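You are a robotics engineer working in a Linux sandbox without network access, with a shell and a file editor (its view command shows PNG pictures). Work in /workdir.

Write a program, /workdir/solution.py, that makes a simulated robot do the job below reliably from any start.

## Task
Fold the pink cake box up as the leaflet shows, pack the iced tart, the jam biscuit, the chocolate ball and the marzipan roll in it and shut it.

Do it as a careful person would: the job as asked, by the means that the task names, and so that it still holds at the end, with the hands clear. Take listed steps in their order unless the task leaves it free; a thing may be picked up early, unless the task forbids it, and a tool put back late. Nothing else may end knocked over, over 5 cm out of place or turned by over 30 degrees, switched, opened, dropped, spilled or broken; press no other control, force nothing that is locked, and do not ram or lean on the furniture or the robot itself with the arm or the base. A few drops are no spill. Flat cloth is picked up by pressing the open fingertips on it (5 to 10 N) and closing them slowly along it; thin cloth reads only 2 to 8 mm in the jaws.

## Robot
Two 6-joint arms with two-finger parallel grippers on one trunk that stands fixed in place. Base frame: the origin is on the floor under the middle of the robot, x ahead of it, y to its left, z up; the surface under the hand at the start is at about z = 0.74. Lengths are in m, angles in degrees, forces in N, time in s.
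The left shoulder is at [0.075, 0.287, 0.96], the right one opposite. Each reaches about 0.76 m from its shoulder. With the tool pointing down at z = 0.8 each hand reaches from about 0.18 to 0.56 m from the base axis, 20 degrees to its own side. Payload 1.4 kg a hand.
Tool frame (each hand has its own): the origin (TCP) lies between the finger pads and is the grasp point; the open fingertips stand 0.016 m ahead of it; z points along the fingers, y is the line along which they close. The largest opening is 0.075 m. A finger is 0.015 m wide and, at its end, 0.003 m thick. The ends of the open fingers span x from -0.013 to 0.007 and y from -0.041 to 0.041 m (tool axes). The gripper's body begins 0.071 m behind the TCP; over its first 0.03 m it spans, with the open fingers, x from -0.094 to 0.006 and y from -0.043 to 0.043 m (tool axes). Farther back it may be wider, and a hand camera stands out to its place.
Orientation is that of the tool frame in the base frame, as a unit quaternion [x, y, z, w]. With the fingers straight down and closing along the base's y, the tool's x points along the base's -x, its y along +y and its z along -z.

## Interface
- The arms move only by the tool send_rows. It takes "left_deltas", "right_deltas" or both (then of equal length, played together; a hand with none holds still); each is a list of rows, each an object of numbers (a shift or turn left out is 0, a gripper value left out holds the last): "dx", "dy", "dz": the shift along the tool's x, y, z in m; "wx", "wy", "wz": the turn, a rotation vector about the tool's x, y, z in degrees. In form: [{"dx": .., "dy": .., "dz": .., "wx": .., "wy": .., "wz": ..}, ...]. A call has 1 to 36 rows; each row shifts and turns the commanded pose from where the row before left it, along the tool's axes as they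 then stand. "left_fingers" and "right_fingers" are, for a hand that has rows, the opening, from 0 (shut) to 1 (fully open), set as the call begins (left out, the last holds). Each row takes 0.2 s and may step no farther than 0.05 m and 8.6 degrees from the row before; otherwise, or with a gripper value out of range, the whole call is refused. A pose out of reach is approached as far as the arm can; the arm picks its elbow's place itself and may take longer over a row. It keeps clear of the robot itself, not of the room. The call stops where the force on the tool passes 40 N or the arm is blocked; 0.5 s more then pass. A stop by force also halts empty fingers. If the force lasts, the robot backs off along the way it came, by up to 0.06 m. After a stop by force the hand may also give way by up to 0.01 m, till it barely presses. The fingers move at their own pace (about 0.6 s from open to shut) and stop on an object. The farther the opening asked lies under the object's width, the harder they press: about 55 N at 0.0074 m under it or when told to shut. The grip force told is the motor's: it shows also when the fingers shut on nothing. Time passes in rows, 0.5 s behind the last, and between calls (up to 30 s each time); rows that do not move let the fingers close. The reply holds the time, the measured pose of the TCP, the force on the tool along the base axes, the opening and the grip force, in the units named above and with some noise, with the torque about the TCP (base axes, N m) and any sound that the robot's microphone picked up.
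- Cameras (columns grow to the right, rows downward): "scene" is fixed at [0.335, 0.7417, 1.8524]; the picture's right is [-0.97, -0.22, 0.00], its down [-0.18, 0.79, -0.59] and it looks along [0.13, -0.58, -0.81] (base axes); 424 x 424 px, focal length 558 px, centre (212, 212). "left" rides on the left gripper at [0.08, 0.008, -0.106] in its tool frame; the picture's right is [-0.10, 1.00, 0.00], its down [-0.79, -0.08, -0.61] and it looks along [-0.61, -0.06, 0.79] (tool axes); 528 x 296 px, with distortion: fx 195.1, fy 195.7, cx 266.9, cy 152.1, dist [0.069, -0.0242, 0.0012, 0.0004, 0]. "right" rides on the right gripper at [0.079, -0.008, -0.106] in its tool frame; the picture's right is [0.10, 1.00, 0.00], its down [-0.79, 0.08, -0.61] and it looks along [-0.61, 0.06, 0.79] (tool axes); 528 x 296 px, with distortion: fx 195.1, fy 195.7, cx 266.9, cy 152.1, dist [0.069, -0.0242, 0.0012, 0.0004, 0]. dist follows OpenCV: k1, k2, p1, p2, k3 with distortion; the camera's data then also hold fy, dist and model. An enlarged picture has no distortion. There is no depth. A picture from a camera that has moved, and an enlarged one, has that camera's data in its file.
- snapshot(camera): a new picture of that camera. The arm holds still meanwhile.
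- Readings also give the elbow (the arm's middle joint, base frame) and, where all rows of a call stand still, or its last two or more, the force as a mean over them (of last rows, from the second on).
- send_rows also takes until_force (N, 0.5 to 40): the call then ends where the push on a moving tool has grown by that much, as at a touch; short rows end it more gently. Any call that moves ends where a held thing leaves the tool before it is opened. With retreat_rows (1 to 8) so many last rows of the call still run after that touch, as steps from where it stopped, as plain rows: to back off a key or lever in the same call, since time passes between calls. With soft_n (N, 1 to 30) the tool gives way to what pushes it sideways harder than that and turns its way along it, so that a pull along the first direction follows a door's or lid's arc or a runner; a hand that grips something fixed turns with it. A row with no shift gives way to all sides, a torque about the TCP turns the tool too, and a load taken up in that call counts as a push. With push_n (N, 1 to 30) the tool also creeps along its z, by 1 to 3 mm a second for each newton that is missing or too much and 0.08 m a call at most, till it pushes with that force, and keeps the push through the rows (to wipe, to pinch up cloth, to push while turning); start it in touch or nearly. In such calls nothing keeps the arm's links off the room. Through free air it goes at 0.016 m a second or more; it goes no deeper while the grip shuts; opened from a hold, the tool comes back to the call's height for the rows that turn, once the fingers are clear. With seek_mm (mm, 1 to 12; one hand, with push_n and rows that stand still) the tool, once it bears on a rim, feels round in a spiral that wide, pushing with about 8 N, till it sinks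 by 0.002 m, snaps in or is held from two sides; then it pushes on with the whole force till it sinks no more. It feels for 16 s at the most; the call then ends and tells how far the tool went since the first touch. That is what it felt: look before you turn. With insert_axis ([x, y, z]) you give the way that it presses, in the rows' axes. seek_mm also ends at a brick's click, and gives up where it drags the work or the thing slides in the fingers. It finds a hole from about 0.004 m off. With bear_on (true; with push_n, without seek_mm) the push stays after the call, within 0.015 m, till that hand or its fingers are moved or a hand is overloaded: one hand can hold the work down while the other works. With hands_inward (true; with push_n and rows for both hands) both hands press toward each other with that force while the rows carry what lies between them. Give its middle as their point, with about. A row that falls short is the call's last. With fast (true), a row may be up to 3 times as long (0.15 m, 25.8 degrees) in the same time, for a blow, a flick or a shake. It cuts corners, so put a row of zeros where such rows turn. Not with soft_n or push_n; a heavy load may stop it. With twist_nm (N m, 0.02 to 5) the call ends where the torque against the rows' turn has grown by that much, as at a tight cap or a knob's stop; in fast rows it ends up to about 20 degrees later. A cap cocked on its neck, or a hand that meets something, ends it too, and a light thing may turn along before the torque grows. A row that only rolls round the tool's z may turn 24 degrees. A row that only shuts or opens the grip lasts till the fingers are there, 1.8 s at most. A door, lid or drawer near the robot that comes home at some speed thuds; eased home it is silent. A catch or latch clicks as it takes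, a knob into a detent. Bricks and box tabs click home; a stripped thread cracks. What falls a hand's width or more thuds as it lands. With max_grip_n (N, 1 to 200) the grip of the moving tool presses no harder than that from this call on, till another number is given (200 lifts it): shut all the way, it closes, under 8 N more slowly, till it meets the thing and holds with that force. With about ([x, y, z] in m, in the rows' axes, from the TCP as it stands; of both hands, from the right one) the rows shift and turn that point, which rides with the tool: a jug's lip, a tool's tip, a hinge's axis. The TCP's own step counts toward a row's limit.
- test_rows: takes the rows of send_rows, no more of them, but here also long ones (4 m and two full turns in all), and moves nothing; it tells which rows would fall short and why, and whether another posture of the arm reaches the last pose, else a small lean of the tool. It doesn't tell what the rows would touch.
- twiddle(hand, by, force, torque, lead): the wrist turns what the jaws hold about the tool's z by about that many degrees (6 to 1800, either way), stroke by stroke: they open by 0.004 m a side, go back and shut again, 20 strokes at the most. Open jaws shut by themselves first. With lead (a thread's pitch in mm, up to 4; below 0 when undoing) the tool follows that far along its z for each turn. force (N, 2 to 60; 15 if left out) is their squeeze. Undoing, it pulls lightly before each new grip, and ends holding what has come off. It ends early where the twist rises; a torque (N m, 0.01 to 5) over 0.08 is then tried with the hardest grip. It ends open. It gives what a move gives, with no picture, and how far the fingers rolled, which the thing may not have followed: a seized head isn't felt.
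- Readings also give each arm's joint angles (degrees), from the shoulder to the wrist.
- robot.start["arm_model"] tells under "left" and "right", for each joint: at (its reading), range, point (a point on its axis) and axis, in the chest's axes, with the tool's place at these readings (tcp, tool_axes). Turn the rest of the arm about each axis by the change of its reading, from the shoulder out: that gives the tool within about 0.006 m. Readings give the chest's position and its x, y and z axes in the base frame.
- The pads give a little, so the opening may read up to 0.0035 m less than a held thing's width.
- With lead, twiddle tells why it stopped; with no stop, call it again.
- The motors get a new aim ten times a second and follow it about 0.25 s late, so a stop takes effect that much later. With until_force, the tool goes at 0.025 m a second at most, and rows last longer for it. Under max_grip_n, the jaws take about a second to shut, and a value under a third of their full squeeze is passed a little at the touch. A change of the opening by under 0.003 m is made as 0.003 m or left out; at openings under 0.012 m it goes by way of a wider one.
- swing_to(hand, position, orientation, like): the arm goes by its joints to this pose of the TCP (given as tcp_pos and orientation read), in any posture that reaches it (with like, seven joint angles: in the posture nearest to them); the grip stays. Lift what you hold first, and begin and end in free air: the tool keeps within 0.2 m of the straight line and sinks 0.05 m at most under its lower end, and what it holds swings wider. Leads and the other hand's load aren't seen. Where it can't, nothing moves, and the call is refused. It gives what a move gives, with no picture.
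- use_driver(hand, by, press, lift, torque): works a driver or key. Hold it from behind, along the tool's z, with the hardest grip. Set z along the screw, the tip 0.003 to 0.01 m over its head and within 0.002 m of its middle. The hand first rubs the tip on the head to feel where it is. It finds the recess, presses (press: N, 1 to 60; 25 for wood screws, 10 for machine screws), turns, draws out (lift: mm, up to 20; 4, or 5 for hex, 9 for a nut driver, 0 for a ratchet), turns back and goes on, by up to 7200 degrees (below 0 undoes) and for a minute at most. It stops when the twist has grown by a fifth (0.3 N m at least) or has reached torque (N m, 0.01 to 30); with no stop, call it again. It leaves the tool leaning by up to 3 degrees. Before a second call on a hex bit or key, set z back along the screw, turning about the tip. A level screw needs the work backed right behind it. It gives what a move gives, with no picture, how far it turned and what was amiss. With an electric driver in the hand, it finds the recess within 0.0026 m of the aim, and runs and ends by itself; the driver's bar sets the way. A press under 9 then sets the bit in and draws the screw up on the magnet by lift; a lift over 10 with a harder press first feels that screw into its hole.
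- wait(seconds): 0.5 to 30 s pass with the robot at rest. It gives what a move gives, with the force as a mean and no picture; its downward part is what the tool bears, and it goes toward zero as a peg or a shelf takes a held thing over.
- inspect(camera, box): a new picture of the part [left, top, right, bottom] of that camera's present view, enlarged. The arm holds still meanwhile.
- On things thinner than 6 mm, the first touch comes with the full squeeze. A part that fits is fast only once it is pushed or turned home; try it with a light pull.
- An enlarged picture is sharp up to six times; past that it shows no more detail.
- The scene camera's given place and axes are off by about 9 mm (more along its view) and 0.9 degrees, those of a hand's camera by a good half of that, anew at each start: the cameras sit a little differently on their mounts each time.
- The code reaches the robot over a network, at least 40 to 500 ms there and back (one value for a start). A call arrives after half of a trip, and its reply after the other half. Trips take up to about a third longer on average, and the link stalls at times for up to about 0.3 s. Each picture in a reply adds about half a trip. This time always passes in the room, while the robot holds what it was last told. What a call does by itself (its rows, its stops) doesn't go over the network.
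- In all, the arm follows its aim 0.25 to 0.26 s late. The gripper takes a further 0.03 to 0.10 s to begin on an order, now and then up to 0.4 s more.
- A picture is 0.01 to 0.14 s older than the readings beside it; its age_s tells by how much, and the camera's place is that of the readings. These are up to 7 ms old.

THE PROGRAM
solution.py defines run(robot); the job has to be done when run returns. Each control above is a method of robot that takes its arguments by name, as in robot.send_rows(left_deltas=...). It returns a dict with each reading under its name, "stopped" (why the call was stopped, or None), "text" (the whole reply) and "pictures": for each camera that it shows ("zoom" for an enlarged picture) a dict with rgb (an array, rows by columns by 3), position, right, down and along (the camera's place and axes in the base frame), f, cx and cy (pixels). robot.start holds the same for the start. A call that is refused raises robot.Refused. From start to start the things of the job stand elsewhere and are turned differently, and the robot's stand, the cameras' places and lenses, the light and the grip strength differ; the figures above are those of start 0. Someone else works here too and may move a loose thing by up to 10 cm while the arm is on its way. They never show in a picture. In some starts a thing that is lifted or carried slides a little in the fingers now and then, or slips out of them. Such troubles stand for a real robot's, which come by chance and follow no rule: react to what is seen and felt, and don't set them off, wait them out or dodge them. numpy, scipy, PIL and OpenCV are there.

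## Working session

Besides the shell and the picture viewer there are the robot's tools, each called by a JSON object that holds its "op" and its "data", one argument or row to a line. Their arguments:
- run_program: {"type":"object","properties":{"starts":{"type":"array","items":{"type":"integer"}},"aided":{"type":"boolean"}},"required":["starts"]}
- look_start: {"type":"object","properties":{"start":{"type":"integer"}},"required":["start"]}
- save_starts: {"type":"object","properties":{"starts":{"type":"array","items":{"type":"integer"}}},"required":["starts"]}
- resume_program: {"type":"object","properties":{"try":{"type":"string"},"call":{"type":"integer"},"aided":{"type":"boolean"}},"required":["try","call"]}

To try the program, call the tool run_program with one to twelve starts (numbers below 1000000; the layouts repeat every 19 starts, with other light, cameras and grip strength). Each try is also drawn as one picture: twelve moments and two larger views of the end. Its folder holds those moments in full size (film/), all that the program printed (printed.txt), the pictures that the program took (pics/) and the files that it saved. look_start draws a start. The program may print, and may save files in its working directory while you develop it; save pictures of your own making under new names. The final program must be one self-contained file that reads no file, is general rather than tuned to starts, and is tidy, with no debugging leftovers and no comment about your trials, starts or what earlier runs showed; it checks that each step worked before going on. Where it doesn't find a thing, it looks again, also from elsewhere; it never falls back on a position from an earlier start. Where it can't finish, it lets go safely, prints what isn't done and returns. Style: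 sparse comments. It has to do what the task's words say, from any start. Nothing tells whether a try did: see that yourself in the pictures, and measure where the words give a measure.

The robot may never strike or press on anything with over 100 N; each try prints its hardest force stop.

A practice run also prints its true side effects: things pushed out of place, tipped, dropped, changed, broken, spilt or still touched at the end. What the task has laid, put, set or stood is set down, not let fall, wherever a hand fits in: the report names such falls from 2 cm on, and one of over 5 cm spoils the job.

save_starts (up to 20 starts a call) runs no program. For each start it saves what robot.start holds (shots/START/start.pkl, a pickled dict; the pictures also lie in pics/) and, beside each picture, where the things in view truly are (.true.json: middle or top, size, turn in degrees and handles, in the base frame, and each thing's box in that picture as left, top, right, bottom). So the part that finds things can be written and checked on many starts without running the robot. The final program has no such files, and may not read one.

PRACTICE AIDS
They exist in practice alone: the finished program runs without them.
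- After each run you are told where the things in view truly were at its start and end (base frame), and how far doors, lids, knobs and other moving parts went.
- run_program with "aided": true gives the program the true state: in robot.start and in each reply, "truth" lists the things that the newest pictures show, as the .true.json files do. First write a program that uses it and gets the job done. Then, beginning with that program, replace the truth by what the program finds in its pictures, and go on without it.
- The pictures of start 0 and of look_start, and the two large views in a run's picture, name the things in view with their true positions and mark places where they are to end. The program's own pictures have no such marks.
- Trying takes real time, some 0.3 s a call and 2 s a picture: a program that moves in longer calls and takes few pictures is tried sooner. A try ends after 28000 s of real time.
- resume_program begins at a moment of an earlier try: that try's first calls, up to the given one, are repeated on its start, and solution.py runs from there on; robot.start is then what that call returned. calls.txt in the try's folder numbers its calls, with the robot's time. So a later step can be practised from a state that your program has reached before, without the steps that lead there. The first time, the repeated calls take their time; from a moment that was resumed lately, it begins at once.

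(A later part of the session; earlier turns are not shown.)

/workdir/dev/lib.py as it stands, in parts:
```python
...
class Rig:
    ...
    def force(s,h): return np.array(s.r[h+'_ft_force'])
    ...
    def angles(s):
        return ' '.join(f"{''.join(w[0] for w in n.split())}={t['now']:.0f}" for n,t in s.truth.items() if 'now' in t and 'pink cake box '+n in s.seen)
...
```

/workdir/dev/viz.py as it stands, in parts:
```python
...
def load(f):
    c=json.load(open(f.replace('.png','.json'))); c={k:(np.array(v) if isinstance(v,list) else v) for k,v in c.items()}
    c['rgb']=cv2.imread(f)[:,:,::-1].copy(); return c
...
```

```bash
cd /workdir; python3 - <<'EOF'
import json,glob,pickle,numpy as np
for s in range(19):
    st=pickle.load(open(f'shots/{s}/start.pkl','rb'))
    T={}
    for f in glob.glob(f'shots/{s}/pics/*.true.json'):
        for t in json.load(open(f))['things']: T[t['name']]=t
    if s==0: print(list(st))
    k=[x for x in st if 'chest' in x]
    print(s,T['pink cake box']['centre'][2],T['pink cake box']['size'],np.round(st[k[0]],3),np.round(st['left_tcp_pos'],2),np.round(st['right_tcp_pos'],2),np.round(st['left_orientation'],1),np.round(st['pictures']['scene']['position'],2))
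EOF
grep -h "stop" runs/01[0-6]*/log.txt | sort | uniq | head
```

```text
['stopped', 'text', 't', 'left_tcp_pos', 'left_orientation', 'left_ft_force', 'left_wrist_torque', 'left_width', 'left_gripper_force', 'left_joint angles', 'left_elbow', 'right_tcp_pos', 'right_orientation', 'right_ft_force', 'right_wrist_torque', 'right_width', 'right_gripper_force', 'right_joint angles', 'right_elbow', 'chest position', 'chest axes', 'pictures', 'arm_model']
0 0.741 [0.181, 0.117, 0.002] [-0.   -0.    0.96] [0.26 0.09 1.01] [ 0.32 -0.24  0.95] [0. 1. 0. 0.] [0.34 0.74 1.85]
1 0.741 [0.181, 0.117, 0.002] [ 0.   -0.    0.96] [0.36 0.17 0.95] [ 0.26 -0.47  1.01] [0. 1. 0. 0.] [-0.01  1.    1.56]
2 0.741 [0.181, 0.117, 0.002] [-0.    0.    0.96] [0.31 0.12 1.01] [ 0.3  -0.55  0.95] [ 0.  1.  0. -0.] [-0.34 -0.77  1.68]
3 0.741 [0.181, 0.117, 0.002] [0.   0.   0.96] [0.32 0.08 0.95] [ 0.29 -0.17  1.  ] [ 0.  1. -0.  0.] [-0.1   1.21  1.93]
4 0.741 [0.181, 0.117, 0.002] [-0.   -0.    0.96] [0.27 0.05 0.95] [ 0.33 -0.22  0.99] [ 0.  1. -0.  0.] [ 0.03 -0.06  1.75]
5 0.741 [0.181, 0.117, 0.002] [ 0.   -0.    0.96] [0.32 0.08 0.95] [ 0.34 -0.27  0.95] [-0.  1.  0. -0.] [ 0.12 -0.67  1.36]
6 0.741 [0.181, 0.117, 0.002] [-0.   -0.    0.96] [0.31 0.12 0.95] [ 0.36 -0.16  0.95] [ 0.  1. -0.  0.] [0.05 0.74 1.42]
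7 0.741 [0.181, 0.117, 0.002] [ 0.   -0.    0.96] [0.27 0.06 1.  ] [ 0.35 -0.29  0.95] [0. 1. 0. 0.] [-0.41  0.73  1.67]
8 0.741 [0.181, 0.117, 0.002] [-0.   -0.    0.96] [0.3  0.15 0.98] [ 0.35 -0.19  0.95] [0. 1. 0. 0.] [-0.21  0.85  2.24]
9 0.741 [0.181, 0.117, 0.002] [ 0.   -0.    0.96] [0.3  0.14 0.97] [ 0.31 -0.12  0.95] [ 0.  1. -0. -0.] [0.08 0.76 1.42]
10 0.741 [0.181, 0.117, 0.002] [0.   0.   0.96] [0.27 0.06 0.95] [ 0.28 -0.18  1.02] [ 0.  1.  0. -0.] [0.07 0.59 1.45]
11 0.741 [0.181, 0.117, 0.002] [ 0.   -0.    0.96] [0.27 0.05 0.95] [ 0.23 -0.49  0.99] [ 0.  1. -0.  0.] [0.12 0.62 1.53]
12 0.741 [0.181, 0.117, 0.002] [-0.    0.    0.96] [0.3  0.14 1.01] [ 0.26 -0.46  1.01] [ 0.  1. -0. -0.] [ 0.18 -0.56  1.68]
13 0.741 [0.181, 0.117, 0.002] [0.   0.   0.96] [0.31 0.11 1.  ] [ 0.24 -0.49  0.97] [ 0.  1. -0. -0.] [ 0.32 -0.66  1.6 ]
14 0.741 [0.181, 0.117, 0.002] [ 0.   -0.    0.96] [0.37 0.24 0.95] [ 0.28 -0.44  1.  ] [ 0.  1. -0.  0.] [ 0.06 -0.4   1.66]
15 0.741 [0.181, 0.117, 0.002] [0.   0.   0.96] [0.27 0.06 0.95] [ 0.29 -0.17  1.01] [ 0.  1. -0.  0.] [0.26 0.88 1.74]
16 0.741 [0.181, 0.117, 0.002] [-0.   -0.    0.96] [0.32 0.09 0.95] [ 0.34 -0.19  0.95] [0. 1. 0. 0.] [0.32 0.67 1.41]
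17 0.741 [0.181, 0.117, 0.002] [-0.    0.    0.96] [0.3  0.14 0.98] [ 0.26 -0.09  1.01] [ 0.  1. -0. -0.] [0.05 1.28 1.89]
18 0.741 [0.181, 0.117, 0.002] [-0.   -0.    0.96] [0.32 0.09 0.95] [ 0.26 -0.47  1.01] [ 0.  1. -0.  0.] [0.39 0.56 1.65]
  stop: stopped in row 1 (left hand): the force on the tool passed its limit a
  stop: stopped in row 11 (right hand): the arm was blocked; the commanded pos
  stop: stopped in row 3 (left hand): the held thing left the tool; the comman
  stop: stopped in row 8 (left hand): the force on the tool passed its limit a
```

```bash
mkdir -p /workdir/src; cd /workdir/src; cat > a_geometry.py <<'EOF'
"""Folds the roll-end cake box, packs the four cakes and shuts it. Lengths are in mm, angles in degrees."""
import cv2
import numpy as np
from scipy.ndimage import gaussian_filter1d, map_coordinates
from scipy.spatial.transform import Rotation

X, Y, Z = np.eye(3)
O = np.zeros(3)
DOWN = np.diag([-1.0, 1.0, -1.0])
TABLE = 740.0


class Failure(Exception):
    pass


def vec(*values):
    return np.array(values, float)


def unit(v):
    return np.asarray(v, float) / np.linalg.norm(v)


def turn(rotvec):
    return cv2.Rodrigues(np.radians(np.asarray(rotvec, float)))[0]


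def rot(axis, angle):
    return turn(unit(axis) * angle)


def rotvec(R):
    return np.degrees(Rotation.from_matrix(R).as_rotvec())


def heading(angle):
    return rot(Z, angle) @ X


def bearing(v):
    return np.degrees(np.arctan2(v[1], v[0]))


def wrap(angle, period=360):
    return (angle + period / 2) % period - period / 2


# ---------------------------------------------------------------- arm kinematics; a pose is (fingertips, tool axes)

TIP = vec(0, 0, 16)
JOINT_RANGE = np.array([[-148, 173], [-88, 118], [25, 175], [-88, 88], [2, 178], [-118, 118]], float)
JOINT_STIFFNESS = vec(80, 80, 80, 10, 10, 10) * 1000
UPPER_ARM, FOREARM, ELBOW_BEND = 264.0, 252.3, np.radians(13.77)


def shoulder(side):
    return vec(60, 300 * side, 960)


def inverse(side, tip, R):
    wrist = tip - 43.8 * R[:, 0] - 182.4 * R[:, 2] - shoulder(side)
    out = heading(bearing(wrist))
    z = R[:, 2]
    pitch = np.arctan2(z @ out, z[2]) % (2 * np.pi)
    r, h = wrist @ out - 20 - 74 * np.sin(pitch), wrist[2] - 74 * np.cos(pitch)
    c = (r * r + h * h - UPPER_ARM ** 2 - FOREARM ** 2) / (2 * UPPER_ARM * FOREARM)
    elbow = np.arccos(np.clip(c, -1, 1))
    q2 = np.arctan2(r, h) - np.arctan2(FOREARM * np.sin(elbow), UPPER_ARM + FOREARM * np.cos(elbow))
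    q3 = elbow + ELBOW_BEND
    x = out * np.cos(pitch) - Z * np.sin(pitch)
    roll = np.arctan2(np.cross(x, R[:, 0]) @ z, x @ R[:, 0])
    lean = np.arcsin(np.clip(z @ np.cross(Z, out), -1, 1))
    return np.degrees([-side * np.arctan2(out[1], out[0]), q2, q3, pitch - q2 - q3,
                       np.pi / 2 + side * lean, -side * roll])


def forward(side, joints):
    """The pose and its Jacobian (per radian)."""
    q = np.radians(joints)
    out = heading(-side * joints[0])
    across = np.cross(Z, out)
    link = lambda a: out * np.sin(a) + Z * np.cos(a)
    pitch = q[1] + q[2] + q[3]
    p2 = shoulder(side) + 20 * out
    p3 = p2 + UPPER_ARM * link(q[1])
    p4 = p3 + FOREARM * link(q[1] + q[2] - ELBOW_BEND)
    p5 = p4 + 74 * link(pitch)
    lean = side * (q[4] - np.pi / 2)
    x0, z = link(pitch + np.pi / 2), link(pitch) * np.cos(lean) + across * np.sin(lean)
    x = rot(z, -side * joints[5]) @ x0
    tip = p5 + 43.8 * x + 182.4 * z
    axes = np.array([-side * Z, across, across, across, -side * x0, -side * z])
    arms = tip - np.array([shoulder(side), p2, p3, p4, p5, p5])
    return tip, np.c_[x, np.cross(z, x), z], np.c_[np.cross(axes, arms), axes].T


def joint_margin(side, tip, R):
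    q = inverse(side, tip, R)
    return min(np.min(q - JOINT_RANGE[:, 0]), np.min(JOINT_RANGE[:, 1] - q))


# ---------------------------------------------------------------- the box; x points to the lid, y to the left

CARD = 1.5
HALF_DEPTH, HALF_WIDTH, HEIGHT = 58.5, 90.8, 52.0
EAR = [(60, 88.5), (60, 138.5), (64.5, 142.5), (93, 142.5), (106.5, 118), (109, 88.5)]
WING = [(112.5, 82.4), (114.5, 91), (120, 100), (133, 112), (146, 120), (158, 125.5), (202.5, 125.5), (217.5, 82.4)]


def mirrored(half):
    return half + [(x, -y) for x, y in half[::-1]]


def scaled(outline, sx, sy):
    return [(x * sx, y * sy) for x, y in outline]


# Each panel: its parent, a point on its crease, the crease's axis and its outline on the flat blank.
PANELS = {
    'floor': (None, O, X, mirrored([(-58.5, 90.8), (58.5, 90.8)])),
    'front': ('floor', -58.5 * X, Y, mirrored([(-100.2, 3), (-103, 7.4), (-110.5, 10.5), (-110.5, 88.5), (-58.5, 88.5)])),
    'back': ('floor', 58.5 * X, -Y, mirrored([(58.5, 88.5), (110.7, 88.5)])),
    'lid': ('back', 110.7 * X, -Y, mirrored([(110.7, 82.4), (223.5, 82.4)])),
    'tuck': ('lid', 223.5 * X, -Y, mirrored([(223.5, 78), (247, 78), (256, 76), (263, 71), (267.5, 64), (269.5, 55)])),
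}
for _name, _s in (('left', 1), ('right', -1)):
    for _part, _parent, _y, _outline in (
            ('outer', 'floor', 90.8, [(-58.5, 90.8), (-58.5, 142.8), (58.5, 142.8), (58.5, 90.8)]),
            ('top', _name + ' outer', 142.8, [(-55.5, 142.8), (-55.5, 147.6), (55.5, 147.6), (55.5, 142.8)]),
            ('inner', _name + ' top', 147.6, [(-55.5, 147.6), (-52.7, 197.2), (52.7, 197.2), (55.5, 147.6)]),
            ('front ear', 'front', 88.5, scaled(EAR, -1, 1)),
            ('back ear', 'back', 88.5, EAR),
            ('wing', 'lid', 82.4, WING)):
        PANELS[f'{_name} {_part}'] = (_parent, _y * _s * Y, _s * X, scaled(_outline, 1, _s))
FLAPS = list(PANELS)[1:]


def panel_frames(angles):
    """Where each panel's flat coordinates lie in the box's frame, for the angles of FLAPS."""
    frames = {'floor': (CARD / 2 * Z, np.eye(3))}
    for name, angle in zip(FLAPS, angles):
        parent, point, axis, _ = PANELS[name]
        (o, R), Q = frames[parent], turn(axis * angle)
        frames[name] = (o + R @ (point - Q @ point), R @ Q)
    return frames


def rim_points(step):
    points, tangents, owners = [], [], []
    for i, (_, _, _, outline) in enumerate(PANELS.values()):
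        corners = np.c_[outline, np.zeros(len(outline))]
        for a, b in zip(corners, np.roll(corners, -1, 0)):
            n = int(np.ceil(np.linalg.norm(b - a) / step))
            points += [a + (b - a) * k / n for k in range(n)]
            tangents += [(b - a) / n] * n
            owners += [i] * n
    return np.array(points), np.array(tangents), np.array(owners)


def face_points(step):
    grid = np.mgrid[-110:270:step, -192:197:step].reshape(2, -1).T.astype(float)
    inside = [(x, y, 0, i) for i, panel in enumerate(PANELS.values()) for x, y in grid
              if cv2.pointPolygonTest(np.float32(panel[3]), (x, y), True) > 1]
    return np.array(inside)[:, :3], np.array(inside)[:, 3].astype(int)


RIM, RIM_STEP, RIM_OWNER = rim_points(5)
FACE, FACE_OWNER = face_points(16)


def place(angles, points, owners):
    origins, axes = map(np.array, zip(*panel_frames(angles).values()))
    return origins[owners] + np.einsum('nij,nj->ni', axes[owners], points), axes[owners]


EOF
cat > b_vision.py <<'EOF'
# ---------------------------------------------------------------- pictures

class Picture:
    def __init__(self, data):
        self.rgb = np.asarray(data['rgb'])
        self.position = np.array(data['position']) * 1000
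        self.axes = Rotation.from_matrix(np.c_[data['right'], data['down'], data['along']]).as_matrix()
        self.focal = vec(data['f'], data.get('fy', data['f']))
        self.centre = vec(data['cx'], data['cy']) - 0.5
        self.distortion = np.array(data.get('dist', [0] * 5), float)
        self.smooth = cv2.GaussianBlur(self.rgb.astype(np.float32), (0, 0), 0.7)
        logs = np.log(self.smooth + 8)
        self.pinkness = 0.6 * logs[..., 0] + logs[..., 2] - 1.6 * logs[..., 1]
        self.brightness = self.smooth.max(2)
        self.dark = self.brightness < 0.45 * np.percentile(self.brightness, 75)
        self.pink = (self.pinkness > 0.2) & (logs[..., 0] > logs[..., 1] + 0.15) & (self.brightness > 45)
        self.evidence = np.where(self.pink, 1, np.where(self.dark, 0, -1)).astype(np.int8)

    def project(self, points):
        """Pixels of points given in the camera's axes."""
        xy = points[..., :2] / np.maximum(points[..., 2:], 2)
        r2 = np.minimum(np.sum(xy * xy, -1, keepdims=True), 3)
        k1, k2, p1, p2, _ = self.distortion
        xy = xy * (1 + k1 * r2 + k2 * r2 * r2 + 2 * (xy @ [p2, p1])[..., None] * (r2 < 3)) + r2 * [p2, p1]
        return self.centre + self.focal * xy

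    def rays(self, pixels):
        K = np.array([[self.focal[0], 0, self.centre[0]], [0, self.focal[1], self.centre[1]], [0, 0, 1]])
        xy = cv2.undistortPoints(np.asarray(pixels, float).reshape(-1, 1, 2), K, self.distortion).reshape(-1, 2)
        return np.c_[xy, np.ones(len(xy))]

    def holds(self, pixels, border=0):
        return np.all((pixels >= border) & (pixels <= np.array(self.rgb.shape[1::-1]) - 1 - border), -1)

    def lookup(self, image, pixels):
        """The image's value at each pixel, 0 outside of it."""
        inside = self.holds(pixels)
        u, v = np.moveaxis(np.rint(pixels * inside[..., None]).astype(int), -1, 0)
        return image[v, u] * inside

    def silhouette(self, position, axes, angles):
        pixels = self.project((place(angles, RIM, RIM_OWNER)[0] - position) @ axes)
        pixels = np.int32(np.clip(pixels, -2e4, 2e4) * 8)
        mask = np.zeros(self.rgb.shape[:2], np.uint8)
        for i in range(len(PANELS)):
            cv2.fillPoly(mask, [pixels[RIM_OWNER == i]], 1, shift=3)
        return mask

    def agreement(self, position, axes, angles):
        return int(np.sum(self.evidence * self.silhouette(position, axes, angles)))

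    def match_outline(self, position, axes, angles, span):
        """The rim points on the box's silhouette, with the pixel and normal of the pink edge nearest to each."""
        points, frames = place(angles, RIM + RIM_STEP / 2, RIM_OWNER)
        facing = np.sign(np.sum(frames[:, :, 2] * (position - points), 1))[:, None]
        points = points + facing * frames[:, :, 2] * CARD / 2
        pixels = self.project((points - position) @ axes)
        ahead = points + 0.2 * np.einsum('nij,nj->ni', frames, RIM_STEP)
        normals = (self.project((ahead - position) @ axes) - pixels)[:, ::-1] * [-1, 1]
        normals /= np.linalg.norm(normals, axis=1, keepdims=True) + 1e-9
        mask = self.silhouette(position, axes, angles).astype(int)
        side = self.lookup(mask, pixels - 3.5 * normals) - self.lookup(mask, pixels + 3.5 * normals)
        use = np.flatnonzero((side != 0) & self.holds(pixels, 5) & ((points - position) @ axes[:, 2] > 40))
        pixels, normals = pixels[use], normals[use] * side[use, None]
        offsets = np.arange(-span - 3, span + 3.1, 0.5)
        where = np.moveaxis(pixels[:, None] + offsets[:, None] * normals[:, None], -1, 0)[::-1]
        pinkness = map_coordinates(self.pinkness, where, order=1, mode='nearest')
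        brightness = map_coordinates(self.brightness, where, order=1, mode='nearest')
        slope = -2 * gaussian_filter1d(pinkness, 2, order=1, axis=1)
        usable = (np.roll(brightness, -6, 1) > 0.6 * np.roll(brightness, 6, 1)) & (np.roll(pinkness, 6, 1) > 0.15)
        usable[:, :6] = usable[:, -6:] = False
        best = np.argmax(slope * usable * np.exp(-0.35 * (offsets / span) ** 2), 1).clip(1, len(offsets) - 2)
        rows = np.arange(len(use))
        a, b, c = (slope[rows, best + k] for k in (-1, 0, 1))
        shift = offsets[best] + np.clip(0.25 * (a - c) / np.minimum(a - 2 * b + c, -1e-9), -0.5, 0.5)
        found = (b > 0.035) & usable[rows, best]
        local = (RIM + RIM_STEP / 2 + facing * Z * CARD / 2)[use][found]
        return local, RIM_OWNER[use][found], (pixels + shift[:, None] * normals)[found], normals[found]

    def fingertips(self, expected):
        """The pixels where the flanks of the two open fingers meet, or None against a busy background."""
        grey = cv2.GaussianBlur(self.rgb.astype(np.float32).max(2), (0, 0), 0.5)
        tips = []
        for u0, v0 in np.rint(expected).astype(int):
            patch = grey[v0 - 22:v0 + 45, u0 - 35:u0 + 36]
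            finger, ground = np.percentile(patch[-12:], 10), np.median(patch[:15])
            labels = cv2.connectedComponents(np.uint8(patch < finger + 0.45 * (ground - finger)))[1]
            if not labels[-1].any():
                return None
            blob = labels == np.bincount(labels[-1][labels[-1] > 0]).argmax()
            top = np.flatnonzero(blob.any(1))[0]
            if not 2 <= top <= 42:
                return None
            rows, flanks = np.arange(top + 4, top + 20), []
            for row in rows:
                columns = np.flatnonzero(blob[row])
                if columns[0] < 5 or columns[-1] > 65:
                    return None
                for column, way in ((columns[0], -1), (columns[-1], 1)):
                    profile = patch[row, column + way * np.arange(-2, 5)]
                    low, high = min(profile[:3].min(), patch[row, columns].min() + 15), profile[-2:].mean()
                    below = np.flatnonzero(profile[:-1] < (low + high) / 2)
                    if len(below) == 0 or high - low < 25:
                        return None
                    k = below[-1]
                    part = ((low + high) / 2 - profile[k]) / max(profile[k + 1] - profile[k], 1e-3)
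                    flanks.append(column + way * (k - 2 + part))
            flanks = np.reshape(flanks, (-1, 2))
            slopes, starts = np.polyfit(rows, flanks, 1)
            if np.std(rows[:, None] * slopes + starts - flanks, 0).max() > 0.5:
                return None
            row = (7 - (starts[1] - starts[0])) / (slopes[1] - slopes[0])
            tips.append((u0 - 35 + np.mean(slopes * row + starts), v0 - 22 + row))
        return np.array(tips)


def fit_box(picture, position, axes, angles, covariance, spans):
    """Corrects the camera's pose in the box's frame and the flaps' angles, whose joint covariance is given.
    Returns the correction, its covariance and how many rim points agree with it."""
    prior = np.linalg.inv(covariance)
    change, information, inliers = np.zeros(len(prior)), prior, 0
    for span in spans:
        p, R, a = position + change[:3], turn(change[3:6]) @ axes, angles + change[6:]
        local, owners, pixels, normals = picture.match_outline(p, R, a, span)
        if len(local) < 12:
            return change, np.linalg.inv(information), 0

        def misfit(d):
            points = place(angles + d[6:], local, owners)[0] - position - d[:3]
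            return np.sum((picture.project(points @ turn(d[3:6]) @ axes) - pixels) * normals, 1)

        error = misfit(change)
        J = np.array([(misfit(change + 0.01 * e) - error) / 0.01 for e in np.eye(len(prior))]).T
        error, origin = error - J @ change, change
        for k in range(10):
            weights = 0.4 / (1 + ((error + J @ change) / max(0.8, span / 3 * 0.75 ** k)) ** 2)
            information = J.T @ (J * weights[:, None]) + prior
            change = -np.linalg.solve(information, J.T @ (weights * error))
        inliers = int(np.sum(np.abs(misfit(change)) < 1.3))
        if span <= 6 and np.abs(J @ (change - origin)).max() < 0.5:
            break
    return change, np.linalg.inv(information), inliers


def search_box(views, angles, centre, reach, yaws):
    """The box poses (x, y, yaw) around centre that best cover the pink in views of (picture, position, axes)."""
    points = place(angles, FACE, FACE_OWNER)[0]
    shifts = np.mgrid[-reach:reach + 1:12, -reach:reach + 1:12, 0:1].reshape(3, -1).T + vec(*centre[:2], TABLE)
    best = []
    for yaw in yaws:
        score = 0
        for picture, position, axes in views:
            worth = cv2.GaussianBlur(np.where(picture.evidence < 0, -2, picture.evidence).astype(np.float32), (0, 0), 3)
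            seen = np.float32((shifts - position) @ axes)[:, None] + np.float32(points @ rot(Z, yaw).T @ axes)
            score = score + picture.lookup(worth, picture.project(seen)).sum(1)
        best.append((score.max(), *shifts[score.argmax(), :2], yaw))
    best = np.array(best)
    peaks = (best[:, 0] >= np.roll(best[:, 0], 1)) & (best[:, 0] >= np.roll(best[:, 0], -1))
    return best[peaks][np.argsort(-best[peaks, 0])][:3, 1:]


EOF
cat > c_rig.py <<'EOF'
# ---------------------------------------------------------------- the robot and what it knows

BOX, ANGLES = slice(0, 3), slice(3, 3 + len(FLAPS))
FINGER_APEXES = np.array([[3, -38.75, -2.3], [3, 38.75, -2.3]])


class Arm:
    def __init__(self, name, start):
        self.name, self.side = name, 1 if name == 'left' else -1
        first = ANGLES.stop + (12 if self.side < 0 else 0)
        self.offsets, self.mount_errors = slice(first, first + 6), slice(first + 6, first + 12)
        self.read(start)
        self.command = self.reading
        self.looked_from = self.joints
        self.calibrations = 0
        (tip, R), picture = self.reading, Picture(start['pictures'][name])
        self.mount = R.T @ (picture.position - tip), R.T @ picture.axes

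    def read(self, reply):
        R = Rotation.from_quat(reply[self.name + '_orientation']).as_matrix()
        self.reading = np.array(reply[self.name + '_tcp_pos']) * 1000 + R @ TIP, R
        self.joints = inverse(self.side, *self.reading)
        self.width = reply[self.name + '_width'] * 1000

    def camera_mount(self, state):
        errors = state[self.mount_errors]
        return self.mount[0] + errors[:3], turn(errors[3:]) @ self.mount[1]

    def camera(self, state):
        tip, R, _ = forward(self.side, self.joints + state[self.offsets])
        position, axes = self.camera_mount(state)
        return tip + R @ position, R @ axes


def box_frame(state):
    return vec(state[0], state[1], TABLE), rot(Z, state[2])


def rows_between(start, goal, step, swing):
    """Rows that take the fingertips straight to the goal, each with the pose it ends in."""
    (tip0, R0), (tip1, R1) = start, goal
    w = rotvec(R0.T @ R1)
    n = max(1, int(np.ceil(max(np.linalg.norm(tip1 - tip0) / step, np.linalg.norm(w) / swing))))
    poses = [(tip0 + (tip1 - tip0) * k / n, R0 @ turn(w * k / n)) for k in range(n + 1)]
    rows = []
    for (a, A), (b, B) in zip(poses, poses[1:]):
        shift = A.T @ (b - B @ TIP - a + A @ TIP) / 1000
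        rows.append((dict(zip(('dx', 'dy', 'dz', 'wx', 'wy', 'wz'), map(float, (*shift, *w / n)))), (b, B)))
    return rows


class Rig:
    """Keeps one Kalman estimate of the box's pose, its flaps' angles and each arm's joint and camera errors."""

    def __init__(self, robot):
        self.robot = robot
        self.left, self.right = self.arms = [Arm(name, robot.start) for name in ('left', 'right')]
        self.state = np.zeros(ANGLES.stop + 24)
        arm_errors = [1.2, 1.2, 1.2, 1.8, 1.8, 1.8, 4, 4, 4, 0.35, 0.35, 0.35]
        self.covariance = np.diag(vec(100, 100, 30, *[0.05] * len(FLAPS), *arm_errors * 2) ** 2)
        self.stopped = None

    def angle(self, flap):
        return self.state[ANGLES][FLAPS.index(flap)]

    def doubt(self, flap):
        return np.sqrt(np.diag(self.covariance)[ANGLES][FLAPS.index(flap)])

    def assume(self, index, value, doubt):
        self.state[index] = value
        self.covariance[index, :] = self.covariance[:, index] = 0
        self.covariance[index, index] = doubt ** 2

    def expect(self, flap, angle, doubt):
        self.assume(ANGLES.start + FLAPS.index(flap), angle, doubt)

    def loosen(self, shift, yaw):
        self.covariance[BOX, BOX] += np.diag([shift, shift, yaw]) ** 2

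    def on(self, panel, x, y, z=0, **angles):
        """A point of the flat blank in the box's frame as it's folded now, or with other angles."""
        o, R = panel_frames([angles.get(f.split()[-1] if f not in angles else f, self.angle(f)) for f in FLAPS])[panel]
        return o + R @ vec(x, y, z)

    def to_world(self, point, R):
        o, B = box_frame(self.state)
        return o + B @ point, B @ R

    def pose(self, arm):
        """Where the fingertips truly are, in the base frame."""
        return forward(arm.side, arm.joints + self.state[arm.offsets])[:2]

    def where(self, arm, at=O):
        (o, B), (tip, R) = box_frame(self.state), self.pose(arm)
        return B.T @ (tip + R @ at - o)

    def aim_world(self, arm, point, R, force=O, at=O):
        """The command that brings the tool's point `at` there and lets it push with that force."""
        joints = inverse(arm.side, point - R @ at, R)
        torques = forward(arm.side, joints)[2].T @ np.r_[force, np.cross(R @ at, force)]
        return forward(arm.side, joints - self.state[arm.offsets] + np.degrees(torques / JOINT_STIFFNESS))[:2]

    def aim(self, arm, point, R, force=O, at=O):
        return self.aim_world(arm, *self.to_world(point, R), box_frame(self.state)[1] @ force, at)

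    def push(self, arm):
        """The force that the joints' deflection tells of, in the box's axes."""
        weights = 1 / vec(6, 8, 7, 0.7, 0.7, 0.7)
        torques = JOINT_STIFFNESS * np.radians(inverse(arm.side, *arm.command) - arm.joints)
        J = forward(arm.side, arm.joints)[2][:3]
        return box_frame(self.state)[1].T @ np.linalg.lstsq(J.T * weights[:, None], weights * torques, rcond=None)[0]

    def take(self, reply):
        for arm in self.arms:
            arm.read(reply)
        self.stopped = reply['stopped'] or ('out of reach' if 'out of reach' in reply['text'] else None)
        self.clicked = 'click' in reply['text']
        return reply

    def run(self, paths, step=25, swing=7.5, openings=None, pause=0, **options):
        """Plays the arms' lists of commands together; tells whether they ran to their end."""
        plans = {}
        for arm, path in paths.items():
            plans[arm] = []
            for start, goal in zip([arm.command] + path, path or [arm.command]):
                plans[arm] += rows_between(start, goal, step, swing)
        length = max(map(len, plans.values())) + pause
        for first in range(0, length, 36):
            arguments = dict(options)
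            for arm, plan in plans.items():
                plan += [({'dx': 0.0}, plan[-1][1])] * (length - len(plan))
                arguments[arm.name + '_deltas'] = [row for row, _ in plan[first:first + 36]]
                arm.command = plan[first:first + 36][-1][1]
            for arm, opening in (openings or {}).items():
                arguments[arm.name + '_fingers'] = float(np.clip(opening / 75, 0, 1))
            self.take(self.robot.send_rows(**arguments))
            if self.stopped:
                for arm in plans:
                    arm.command = arm.reading
                return False
        return True

    def move(self, arm, *path, opening=None, **options):
        return self.run({arm: list(path)}, openings=None if opening is None else {arm: opening}, **options)

    def wait(self, seconds):
        self.take(self.robot.wait(seconds=seconds))

    def transit(self, arm, goal, height):
        """Commands that rise to a height over the table, swing over by the joints and come down on the goal."""
        ends = [(vec(*tip[:2], max(tip[2], TABLE + height)), R) for tip, R in (arm.command, goal)]
        first, last = (inverse(arm.side, *pose) for pose in ends)
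        path = [ends[0]]
        n = int(np.ceil(max(np.abs(last - first).max() / 14, np.linalg.norm(ends[1][0] - ends[0][0]) / 70, 1)))
        for k in range(1, n + 1):
            tip, R, _ = forward(arm.side, first + (last - first) * k / n)
            path.append((vec(*tip[:2], max(tip[2], TABLE + height)), R))
        return [pose for before, pose in zip([arm.command] + path, path + [goal])
                if np.linalg.norm(pose[0] - before[0]) + np.linalg.norm(pose[1] - before[1]) > 1e-3]

    def snapshot(self, arm):
        picture = Picture(self.robot.snapshot(camera=arm.name)['pictures'][arm.name])
        R = picture.axes @ arm.mount[1].T
        arm.joints = inverse(arm.side, picture.position - R @ arm.mount[0], R)
        moved = np.minimum(np.abs(arm.joints - arm.looked_from) / 25, 1)
        self.covariance[arm.offsets, arm.offsets] += np.diag(0.04 * moved + 0.002)
        arm.looked_from = arm.joints
        if arm.width > 74 and arm.calibrations < 4:
            self.calibrate(arm, picture)
        return picture

    def linearise(self, function, indices):
        J = np.zeros((len(function(self.state)), len(self.state)))
        for i in indices:
            J[:, i] = (function(self.state + 0.01 * np.eye(len(self.state))[i]) - function(self.state)) / 0.01
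        return J

    def calibrate(self, arm, picture):
        """Learns how the camera sits from where it sees the open fingertips."""
        def apexes(state):
            position, axes = arm.camera_mount(state)
            return picture.project((FINGER_APEXES - position) @ axes).ravel()

        seen = picture.fingertips(picture.project((FINGER_APEXES - arm.mount[0]) @ arm.mount[1]))
        if seen is None:
            return
        J = self.linearise(apexes, np.r_[arm.mount_errors])
        spread, surprise = J @ self.covariance @ J.T + 0.8 ** 2 * np.eye(4), seen.ravel() - apexes(self.state)
        if surprise @ np.linalg.solve(spread, surprise) < 20:
            gain = self.covariance @ J.T @ np.linalg.inv(spread)
            self.state = self.state + gain @ surprise
            self.covariance = self.covariance - gain @ J @ self.covariance
            arm.calibrations += 1

    def view(self, arm, state=None):
        """The camera's pose in the box's frame."""
        state = self.state if state is None else state
        (o, B), (position, axes) = box_frame(state), arm.camera(state)
        return B.T @ (position - o), B.T @ axes

    def register(self, arm, picture, spans=(20, 12, 6, 4, 3, 3)):
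        """Updates the estimate from a picture if the box is found in it about where it's expected."""
        position, axes = self.view(arm)

        def seen(state):
            p, R = self.view(arm, state)
            return np.r_[p - position, rotvec(R @ axes.T), state[ANGLES] - self.state[ANGLES]]

        J = self.linearise(seen, np.r_[BOX, ANGLES, arm.offsets, arm.mount_errors])
        spread = J @ self.covariance @ J.T + np.diag(np.r_[[0.3] * 3, [0.1] * 3, [0.01] * len(FLAPS)]) ** 2
        change, left, inliers = fit_box(picture, position, axes, self.state[ANGLES], spread, spans)
        mask = picture.silhouette(position + change[:3], turn(change[3:6]) @ axes, self.state[ANGLES] + change[6:])
        core = cv2.erode(mask, np.ones((5, 5), np.uint8)) > 0
        around = cv2.dilate(mask, np.ones((41, 41), np.uint8)) > cv2.dilate(mask, np.ones((7, 7), np.uint8))
        self.quality = inliers, np.sum(picture.pink & around) / max(np.sum(picture.pink & core), 1), \
            np.sum((picture.evidence < 0) & core) / max(np.sum(picture.pink & core), 1)
        if inliers < 25 or self.quality[1] > 0.06:
            return False
        gain = self.covariance @ J.T @ np.linalg.inv(spread)
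        self.state = self.state + gain @ change
        self.covariance = self.covariance - gain @ (spread - left) @ gain.T
        return True

    def scan(self, arm, picture, flap, low, high):
        """Sets a flap to the angle that suits the picture best."""
        view, index = self.view(arm), FLAPS.index(flap)
        candidates = np.arange(low, high + 1, 5.0)
        scores = np.array([picture.agreement(*view, np.where(np.arange(len(FLAPS)) == index, a, self.state[ANGLES]))
                           for a in candidates])
        good = candidates[scores > scores.max() - 40]
        self.expect(flap, good[np.argmin(np.abs(good - self.angle(flap)))], max(5, np.ptp(good) / 2))

    def recover(self, arm, picture, reach, yaws, others=()):
        """Searches a picture for a box that isn't where it was expected."""
        before = self.state.copy(), self.covariance.copy()
        views = [(picture, *arm.camera(self.state))] + [(p, p.position, p.axes) for p in others]
        for pose in search_box(views, self.state[ANGLES], self.state[BOX], reach, yaws):
            for i in range(3):
                self.assume(i, pose[i], (20, 20, 8)[i])
            if self.register(arm, picture, (30, 20, 12, 6, 4, 3, 3)) and self.quality[0] > 40:
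                return True
            self.state, self.covariance = before[0].copy(), before[1].copy()
        return False

    def look(self, arm, **scans):
        picture = self.snapshot(arm)
        for flap, (low, high) in scans.items():
            self.scan(arm, picture, flap, low, high)
        return self.register(arm, picture) or self.recover(arm, picture, 132, self.state[2] + np.arange(-48, 49, 6))


EOF
cat > /workdir/dev/build.py <<'EOF'
import glob
open('/workdir/dev/core.py','w').write(''.join(open(f).read() for f in sorted(glob.glob('/workdir/src/*.py'))))
EOF
cat > /workdir/dev/dbg.py <<'EOF'
from core import *
import core,time,pickle
np.set_printoptions(suppress=True,precision=1,linewidth=200)
LOG=[None]
def log(*a):
    if LOG[0] is None: LOG[0]=open('log.txt','w')
    print(*a,file=LOG[0],flush=True)
def tname(f):
    w=f.split()
    if len(w)==1: return {'front':'front wall','back':'back wall','lid':'lid','tuck':'tuck flap'}[f]
    return w[0]+' '+{'outer':'outer wall','top':'wall top','inner':'inner wall','wing':'lid wing'}.get(w[1],' '.join(w[1:]))
def short(f): return ''.join(w[0] for w in f.split()) if ' ' in f else f
def overlay(pic,p,R,angles,k=1.5):
    im=cv2.resize(pic.rgb[:,:,::-1],None,fx=k,fy=k,interpolation=cv2.INTER_CUBIC)
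    px=np.clip(pic.project((place(angles,RIM,RIM_OWNER)[0]-p)@R),-2e3,2e3)
    for i in range(len(PANELS)): cv2.polylines(im,[np.int32(((px[RIM_OWNER==i]+.5)*k-.5)*16)],True,(255,255,0),1,cv2.LINE_AA,4)
    return im
EOF
cd /workdir/dev; python3 build.py; cat > t10.py <<'EOF'
from dbg import *
import json
class Fake:
    def __init__(s,st): s.start=st
ims=[]
for s in range(19):
    st=pickle.load(open(f'../shots/{s}/start.pkl','rb')); T={}
    for c in ('scene','left','right'):
        for t in json.load(open(f'../shots/{s}/pics/000_{c}.true.json'))['things']: T[t['name']]=t
    b=T['pink cake box']; g=Rig(Fake(st)); g.state[:2]=380,180; t0=time.time()
    pic=Picture(st['pictures']['left']); g.calibrate(g.left,pic)
    ok=g.recover(g.left,pic,204,np.arange(-180,180,6),[Picture(st['pictures']['scene'])])
    m=pic.silhouette(*g.view(g.left),g.state[ANGLES])>0
    print(s,ok,g.left.calibrations,'err',g.state[:3]-[b['centre'][0]*1000,b['centre'][1]*1000,wrap(b['yaw']+90)],g.quality[0],np.round(g.quality[1:],3).tolist(),'pinkness in',np.percentile(pic.pinkness[m&~pic.dark],[10,50,90]).round(2).tolist(),'out',np.percentile(pic.pinkness[~m&~pic.dark],[10,50,97]).round(2).tolist(),round(time.time()-t0,1))
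    ims.append(overlay(pic,*g.view(g.left),g.state[ANGLES],0.6))
cv2.imwrite('../tmp/a.png',np.vstack([np.hstack((ims+[ims[0]*0])[i:i+4]) for i in range(0,20,4)]))
EOF
python3 t10.py
```

```text
0 True 0 err [ 4.3 -7.3 -0.8] 255 [0.001, 0.015] pinkness in [0.21, 0.25, 0.26] out [-0.17, -0.11, 0.08] 5.8
1 True 1 err [-5.   8.6  5. ] 231 [0.0, 0.01] pinkness in [0.25, 0.28, 0.32] out [-0.17, -0.13, 0.08] 5.8
2 True 0 err [10.1  5.4  1.8] 275 [0.0, 0.006] pinkness in [0.28, 0.32, 0.34] out [-0.19, -0.11, 0.03] 5.6
3 False 1 err [ 57.  20. -32.] 11 [0.294, 3.288] pinkness in [-0.26, 0.17, 0.19] out [-0.27, -0.2, 0.19] 5.7
4 True 1 err [-49.8  45.2 -83.9] 42 [0.044, 0.161] pinkness in [-0.14, 0.25, 0.27] out [-0.21, -0.15, 0.21] 5.6
5 True 1 err [12.4  7.1  2.8] 262 [0.0, 0.028] pinkness in [0.19, 0.24, 0.25] out [-0.19, -0.14, -0.01] 5.7
6 True 1 err [-5.5  4.7  1.9] 212 [0.0, 0.034] pinkness in [0.21, 0.23, 0.3] out [-0.21, -0.12, 0.09] 5.6
7 False 1 err [64. 25. 21.] 12 [0.249, 1.124] pinkness in [-0.33, 0.08, 0.23] out [-0.35, -0.16, 0.28] 6.2
8 True 1 err [   2.    -5.3 -183.1] 153 [0.0, 0.184] pinkness in [0.17, 0.22, 0.27] out [-0.23, -0.16, 0.17] 5.8
9 True 1 err [ 2.1 -2.3 -1.8] 251 [0.0, 0.042] pinkness in [0.2, 0.24, 0.27] out [-0.21, -0.14, 0.05] 5.8
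10 True 0 err [11.9 -1.6 -1.6] 227 [0.0, 0.128] pinkness in [0.19, 0.22, 0.26] out [-0.24, -0.16, 0.01] 5.8
11 True 0 err [ 1.9 -2.2  0.3] 266 [0.0, 0.155] pinkness in [0.19, 0.22, 0.28] out [-0.19, -0.13, 0.04] 5.8
12 False 0 err [56.  8. 30.] 21 [0.143, 0.853] pinkness in [-0.22, 0.18, 0.27] out [-0.24, -0.17, 0.26] 6.0
13 False 1 err [ 16. -41.  51.] 9 [0.401, 2.061] pinkness in [-0.23, 0.14, 0.24] out [-0.26, -0.19, 0.18] 6.3
14 True 1 err [-11.6  -4.2  -6.6] 207 [0.0, 0.008] pinkness in [0.27, 0.3, 0.33] out [-0.14, -0.09, 0.1] 6.4
15 True 1 err [6.9 0.1 0.3] 284 [0.0, 0.014] pinkness in [0.23, 0.26, 0.3] out [-0.17, -0.12, 0.08] 6.1
16 False 0 err [-78.  11.  -2.] 0 [1.094, 4.491] pinkness in [-0.18, 0.17, 0.24] out [-0.18, -0.12, 0.2] 6.4
17 True 1 err [  2.2  -4.  180.3] 146 [0.043, 0.028] pinkness in [0.21, 0.24, 0.3] out [-0.21, -0.14, 0.2] 6.4
18 True 1 err [-15.6  12.4   5.1] 254 [0.0, 9.817] pinkness in [0.14, 0.18, 0.2] out [-0.24, -0.19, -0.0] 6.5
```

```bash
cd /workdir/src; python3 - <<'EOF'
s=open('b_vision.py').read()
s=s.replace("""        self.pink = (self.pinkness > 0.2) & (logs[..., 0] > logs[..., 1] + 0.15) & (self.brightness > 45)
""","""        reddish = (logs[..., 0] > logs[..., 1] + 0.15) & (self.brightness > 45)
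        candidates = self.pinkness[reddish & (self.pinkness > 0.12) & (self.brightness > 90)]
        self.pinkness -= np.median(candidates) if len(candidates) > 500 else 0.25
        self.pink = reddish & (self.pinkness > -0.11)
""")
s=s.replace("(np.roll(pinkness, 6, 1) > 0.15)","(np.roll(pinkness, 6, 1) > -0.13)")
open('b_vision.py','w').write(s)
s=open('c_rig.py').read()
a=s.index("        before = self.state.copy(), self.covariance.copy()"); b=s.index("    def look(")
s=s[:a]+'''        before = self.state, self.covariance
        others = [(p, p.position, p.axes) for p in others]
        best, best_score = before, -np.inf
        for pose in search_box([(picture, *arm.camera(self.state))] + others, self.state[ANGLES], self.state[BOX], reach, yaws):
            self.state, self.covariance = before[0].copy(), before[1].copy()
            for i in range(3):
                self.assume(i, pose[i], (20, 20, 8)[i])
            if self.register(arm, picture, (30, 20, 12, 6, 4, 3, 3), 50):
                o, B = box_frame(self.state)
                views = [(picture, *self.view(arm))] + [(p, B.T @ (position - o), B.T @ axes) for p, position, axes in others]
                score = sum(p.agreement(position, axes, self.state[ANGLES]) for p, position, axes in views)
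                if score > best_score:
                    best, best_score = (self.state, self.covariance), score
        self.state, self.covariance = best
        return best is not before

'''+s[b:]
s=s.replace("def register(self, arm, picture, spans=(20, 12, 6, 4, 3, 3)):","def register(self, arm, picture, spans=(20, 12, 6, 4, 3, 3), needed=25):").replace("if inliers < 25 or","if inliers < needed or")
open('c_rig.py','w').write(s)
EOF
cd ../dev; python3 build.py; python3 t10.py | cut -c1-70
cat > t11.py <<'EOF'
from dbg import *
for s in (0,7,17):
    t,am,D=pickle.load(open(f'../runs/017_start{s}/data.pkl','rb'))
    class Fake:
        start=pickle.load(open(f'../shots/{s}/start.pkl','rb'))
        def snapshot(s,camera): return {'pictures':{camera:s.c}}
    f=Fake(); g=Rig(f); g.state[:3]=t['centre'][0]*1000+8,t['centre'][1]*1000-5,t['yaw']+92; g.covariance[BOX,BOX]=np.diag([20,20,5])**2
    out=[]
    for d in D:
        a=g.left if d['h']=='left' else g.right; a.read(d['r']); f.c=d['c']; t0=time.time()
        pic=g.snapshot(a); p0=g.where(a); ok=g.register(a,pic); out.append(f"{np.linalg.norm(g.where(a)-p0):.1f}{'' if ok else '!'}")
    print(s,' '.join(out),time.time()-t0); print('  ',g.state[:3]-[t['centre'][0]*1000,t['centre'][1]*1000,t['yaw']+90],g.state[g.left.offsets],g.state[g.left.mount_errors],g.state[g.right.offsets],g.state[g.right.mount_errors],g.left.calibrations,g.right.calibrations)
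EOF
python3 t11.py
```

```text
0 True 0 err [ 4.3 -7.3 -0.8] 42 [0.07, 0.083] pinkness in [-0.04, -0.
1 True 1 err [-5.   8.6  5. ] 36 [0.071, 0.14] pinkness in [-0.03, 0.0
2 True 0 err [10.   5.5  1.8] 32 [0.013, 0.143] pinkness in [-0.04, 0.
3 True 1 err [ 7.1  4.7 -2.6] 31 [0.03, 0.109] pinkness in [-0.02, -0.
4 False 1 err [ 74.  34. -35.] 109 [0.118, 0.259] pinkness in [-0.48, 
5 True 1 err [12.4  7.1  2.8] 43 [0.094, 0.104] pinkness in [-0.05, -0
6 True 1 err [-2.4  5.6  1.5] 42 [0.018, 0.126] pinkness in [-0.02, 0.
7 True 1 err [2.3 4.6 0.6] 30 [0.059, 0.723] pinkness in [-0.16, -0.05
8 True 1 err [ 1.4 -6.1 -3.4] 40 [0.111, 0.097] pinkness in [-0.05, 0.
9 True 1 err [ 2.1 -2.4 -1.8] 37 [0.082, 0.093] pinkness in [-0.03, -0
10 True 0 err [13.5 -2.7 -1.8] 36 [0.11, 0.079] pinkness in [-0.04, -0
11 True 0 err [ 1.9 -2.3  0.3] 49 [0.116, 0.097] pinkness in [-0.04, -
12 True 0 err [-4.9 -6.2  0.3] 54 [0.103, 0.103] pinkness in [-0.03, -
13 True 1 err [-4.   1.6  0. ] 34 [0.1, 0.096] pinkness in [-0.03, -0.
14 True 1 err [-11.6  -4.1  -6.6] 29 [0.031, 0.102] pinkness in [-0.03
15 True 1 err [6.9 0.1 0.3] 47 [0.098, 0.105] pinkness in [-0.04, 0.0,
16 True 0 err [-16.2  16.5   5. ] 35 [0.097, 0.081] pinkness in [-0.04
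17 True 1 err [ 1.2 -2.3  0.4] 35 [0.076, 0.103] pinkness in [-0.03, 0
18 True 1 err [-15.9  13.5   5. ] 35 [0.144, 0.104] pinkness in [-0.04
0 5.7 2.0 1.7 1.3 1.6 4.2 3.7 2.7 4.5 1.3 2.7 3.4 2.4 2.6 0.8 2.7 5.6 5.6 3.7 0.9 2.7 3.1 3.5 2.3 2.5 2.0 1.6 2.0 3.1 1.9 0.6 0.8 0.054945945739746094
   [-1.8  3.7  1. ] [-1.2  0.2  0.4  0.9 -0.8  0.2] [ 6.3  1.4  2.   0.2 -0.3 -0.6] [ 0.5  0.4  0.3 -1.2  0.5  1. ] [-3.7  6.1  5.2  0.5 -0.5  0.5] 4 4
7 2.1 2.0 0.9 3.0 3.2 1.8 4.3 2.7 5.3 3.0 2.3 2.9 1.0 2.2 2.5 3.2 9.9 1.9 1.8 3.7 1.8 1.3 1.7 4.5 2.5 2.6 0.7 1.0 5.3 0.4 2.0 1.2 0.054596900939941406
   [-2.1  3.8 -0.3] [ 0.9 -0.5  1.  -0.1  3.6 -1.4] [ 5.   4.  -4.7  0.1  0.1 -0.7] [ 0.9  0.2  0.4 -1.2  1.   1.5] [-5.1 -0.1  2.  -0.1  0.   0.2] 4 4
17 5.6 10.8 1.7 0.6 1.1 0.4 3.8 2.7 2.8 2.0 2.8 2.4 2.0 1.6 1.7 2.9 22.8 3.3 1.6 1.7 3.4 1.8 7.3 3.4 3.6 2.7 0.4 4.6 2.6 1.8 0.2 2.4 0.05179333686828613
   [-3.2 -7.1 -1.6] [ 0.7 -0.6  1.3 -0.9 -1.2 -1.2] [ 0.9 -0.1  0.8  0.3 -0.4  0.1] [-0.7  0.5  0.5  3.3  1.9 -2.7] [ 3.9 -2.6 -5.3 -0.  -0.2 -0.2] 4 4
```

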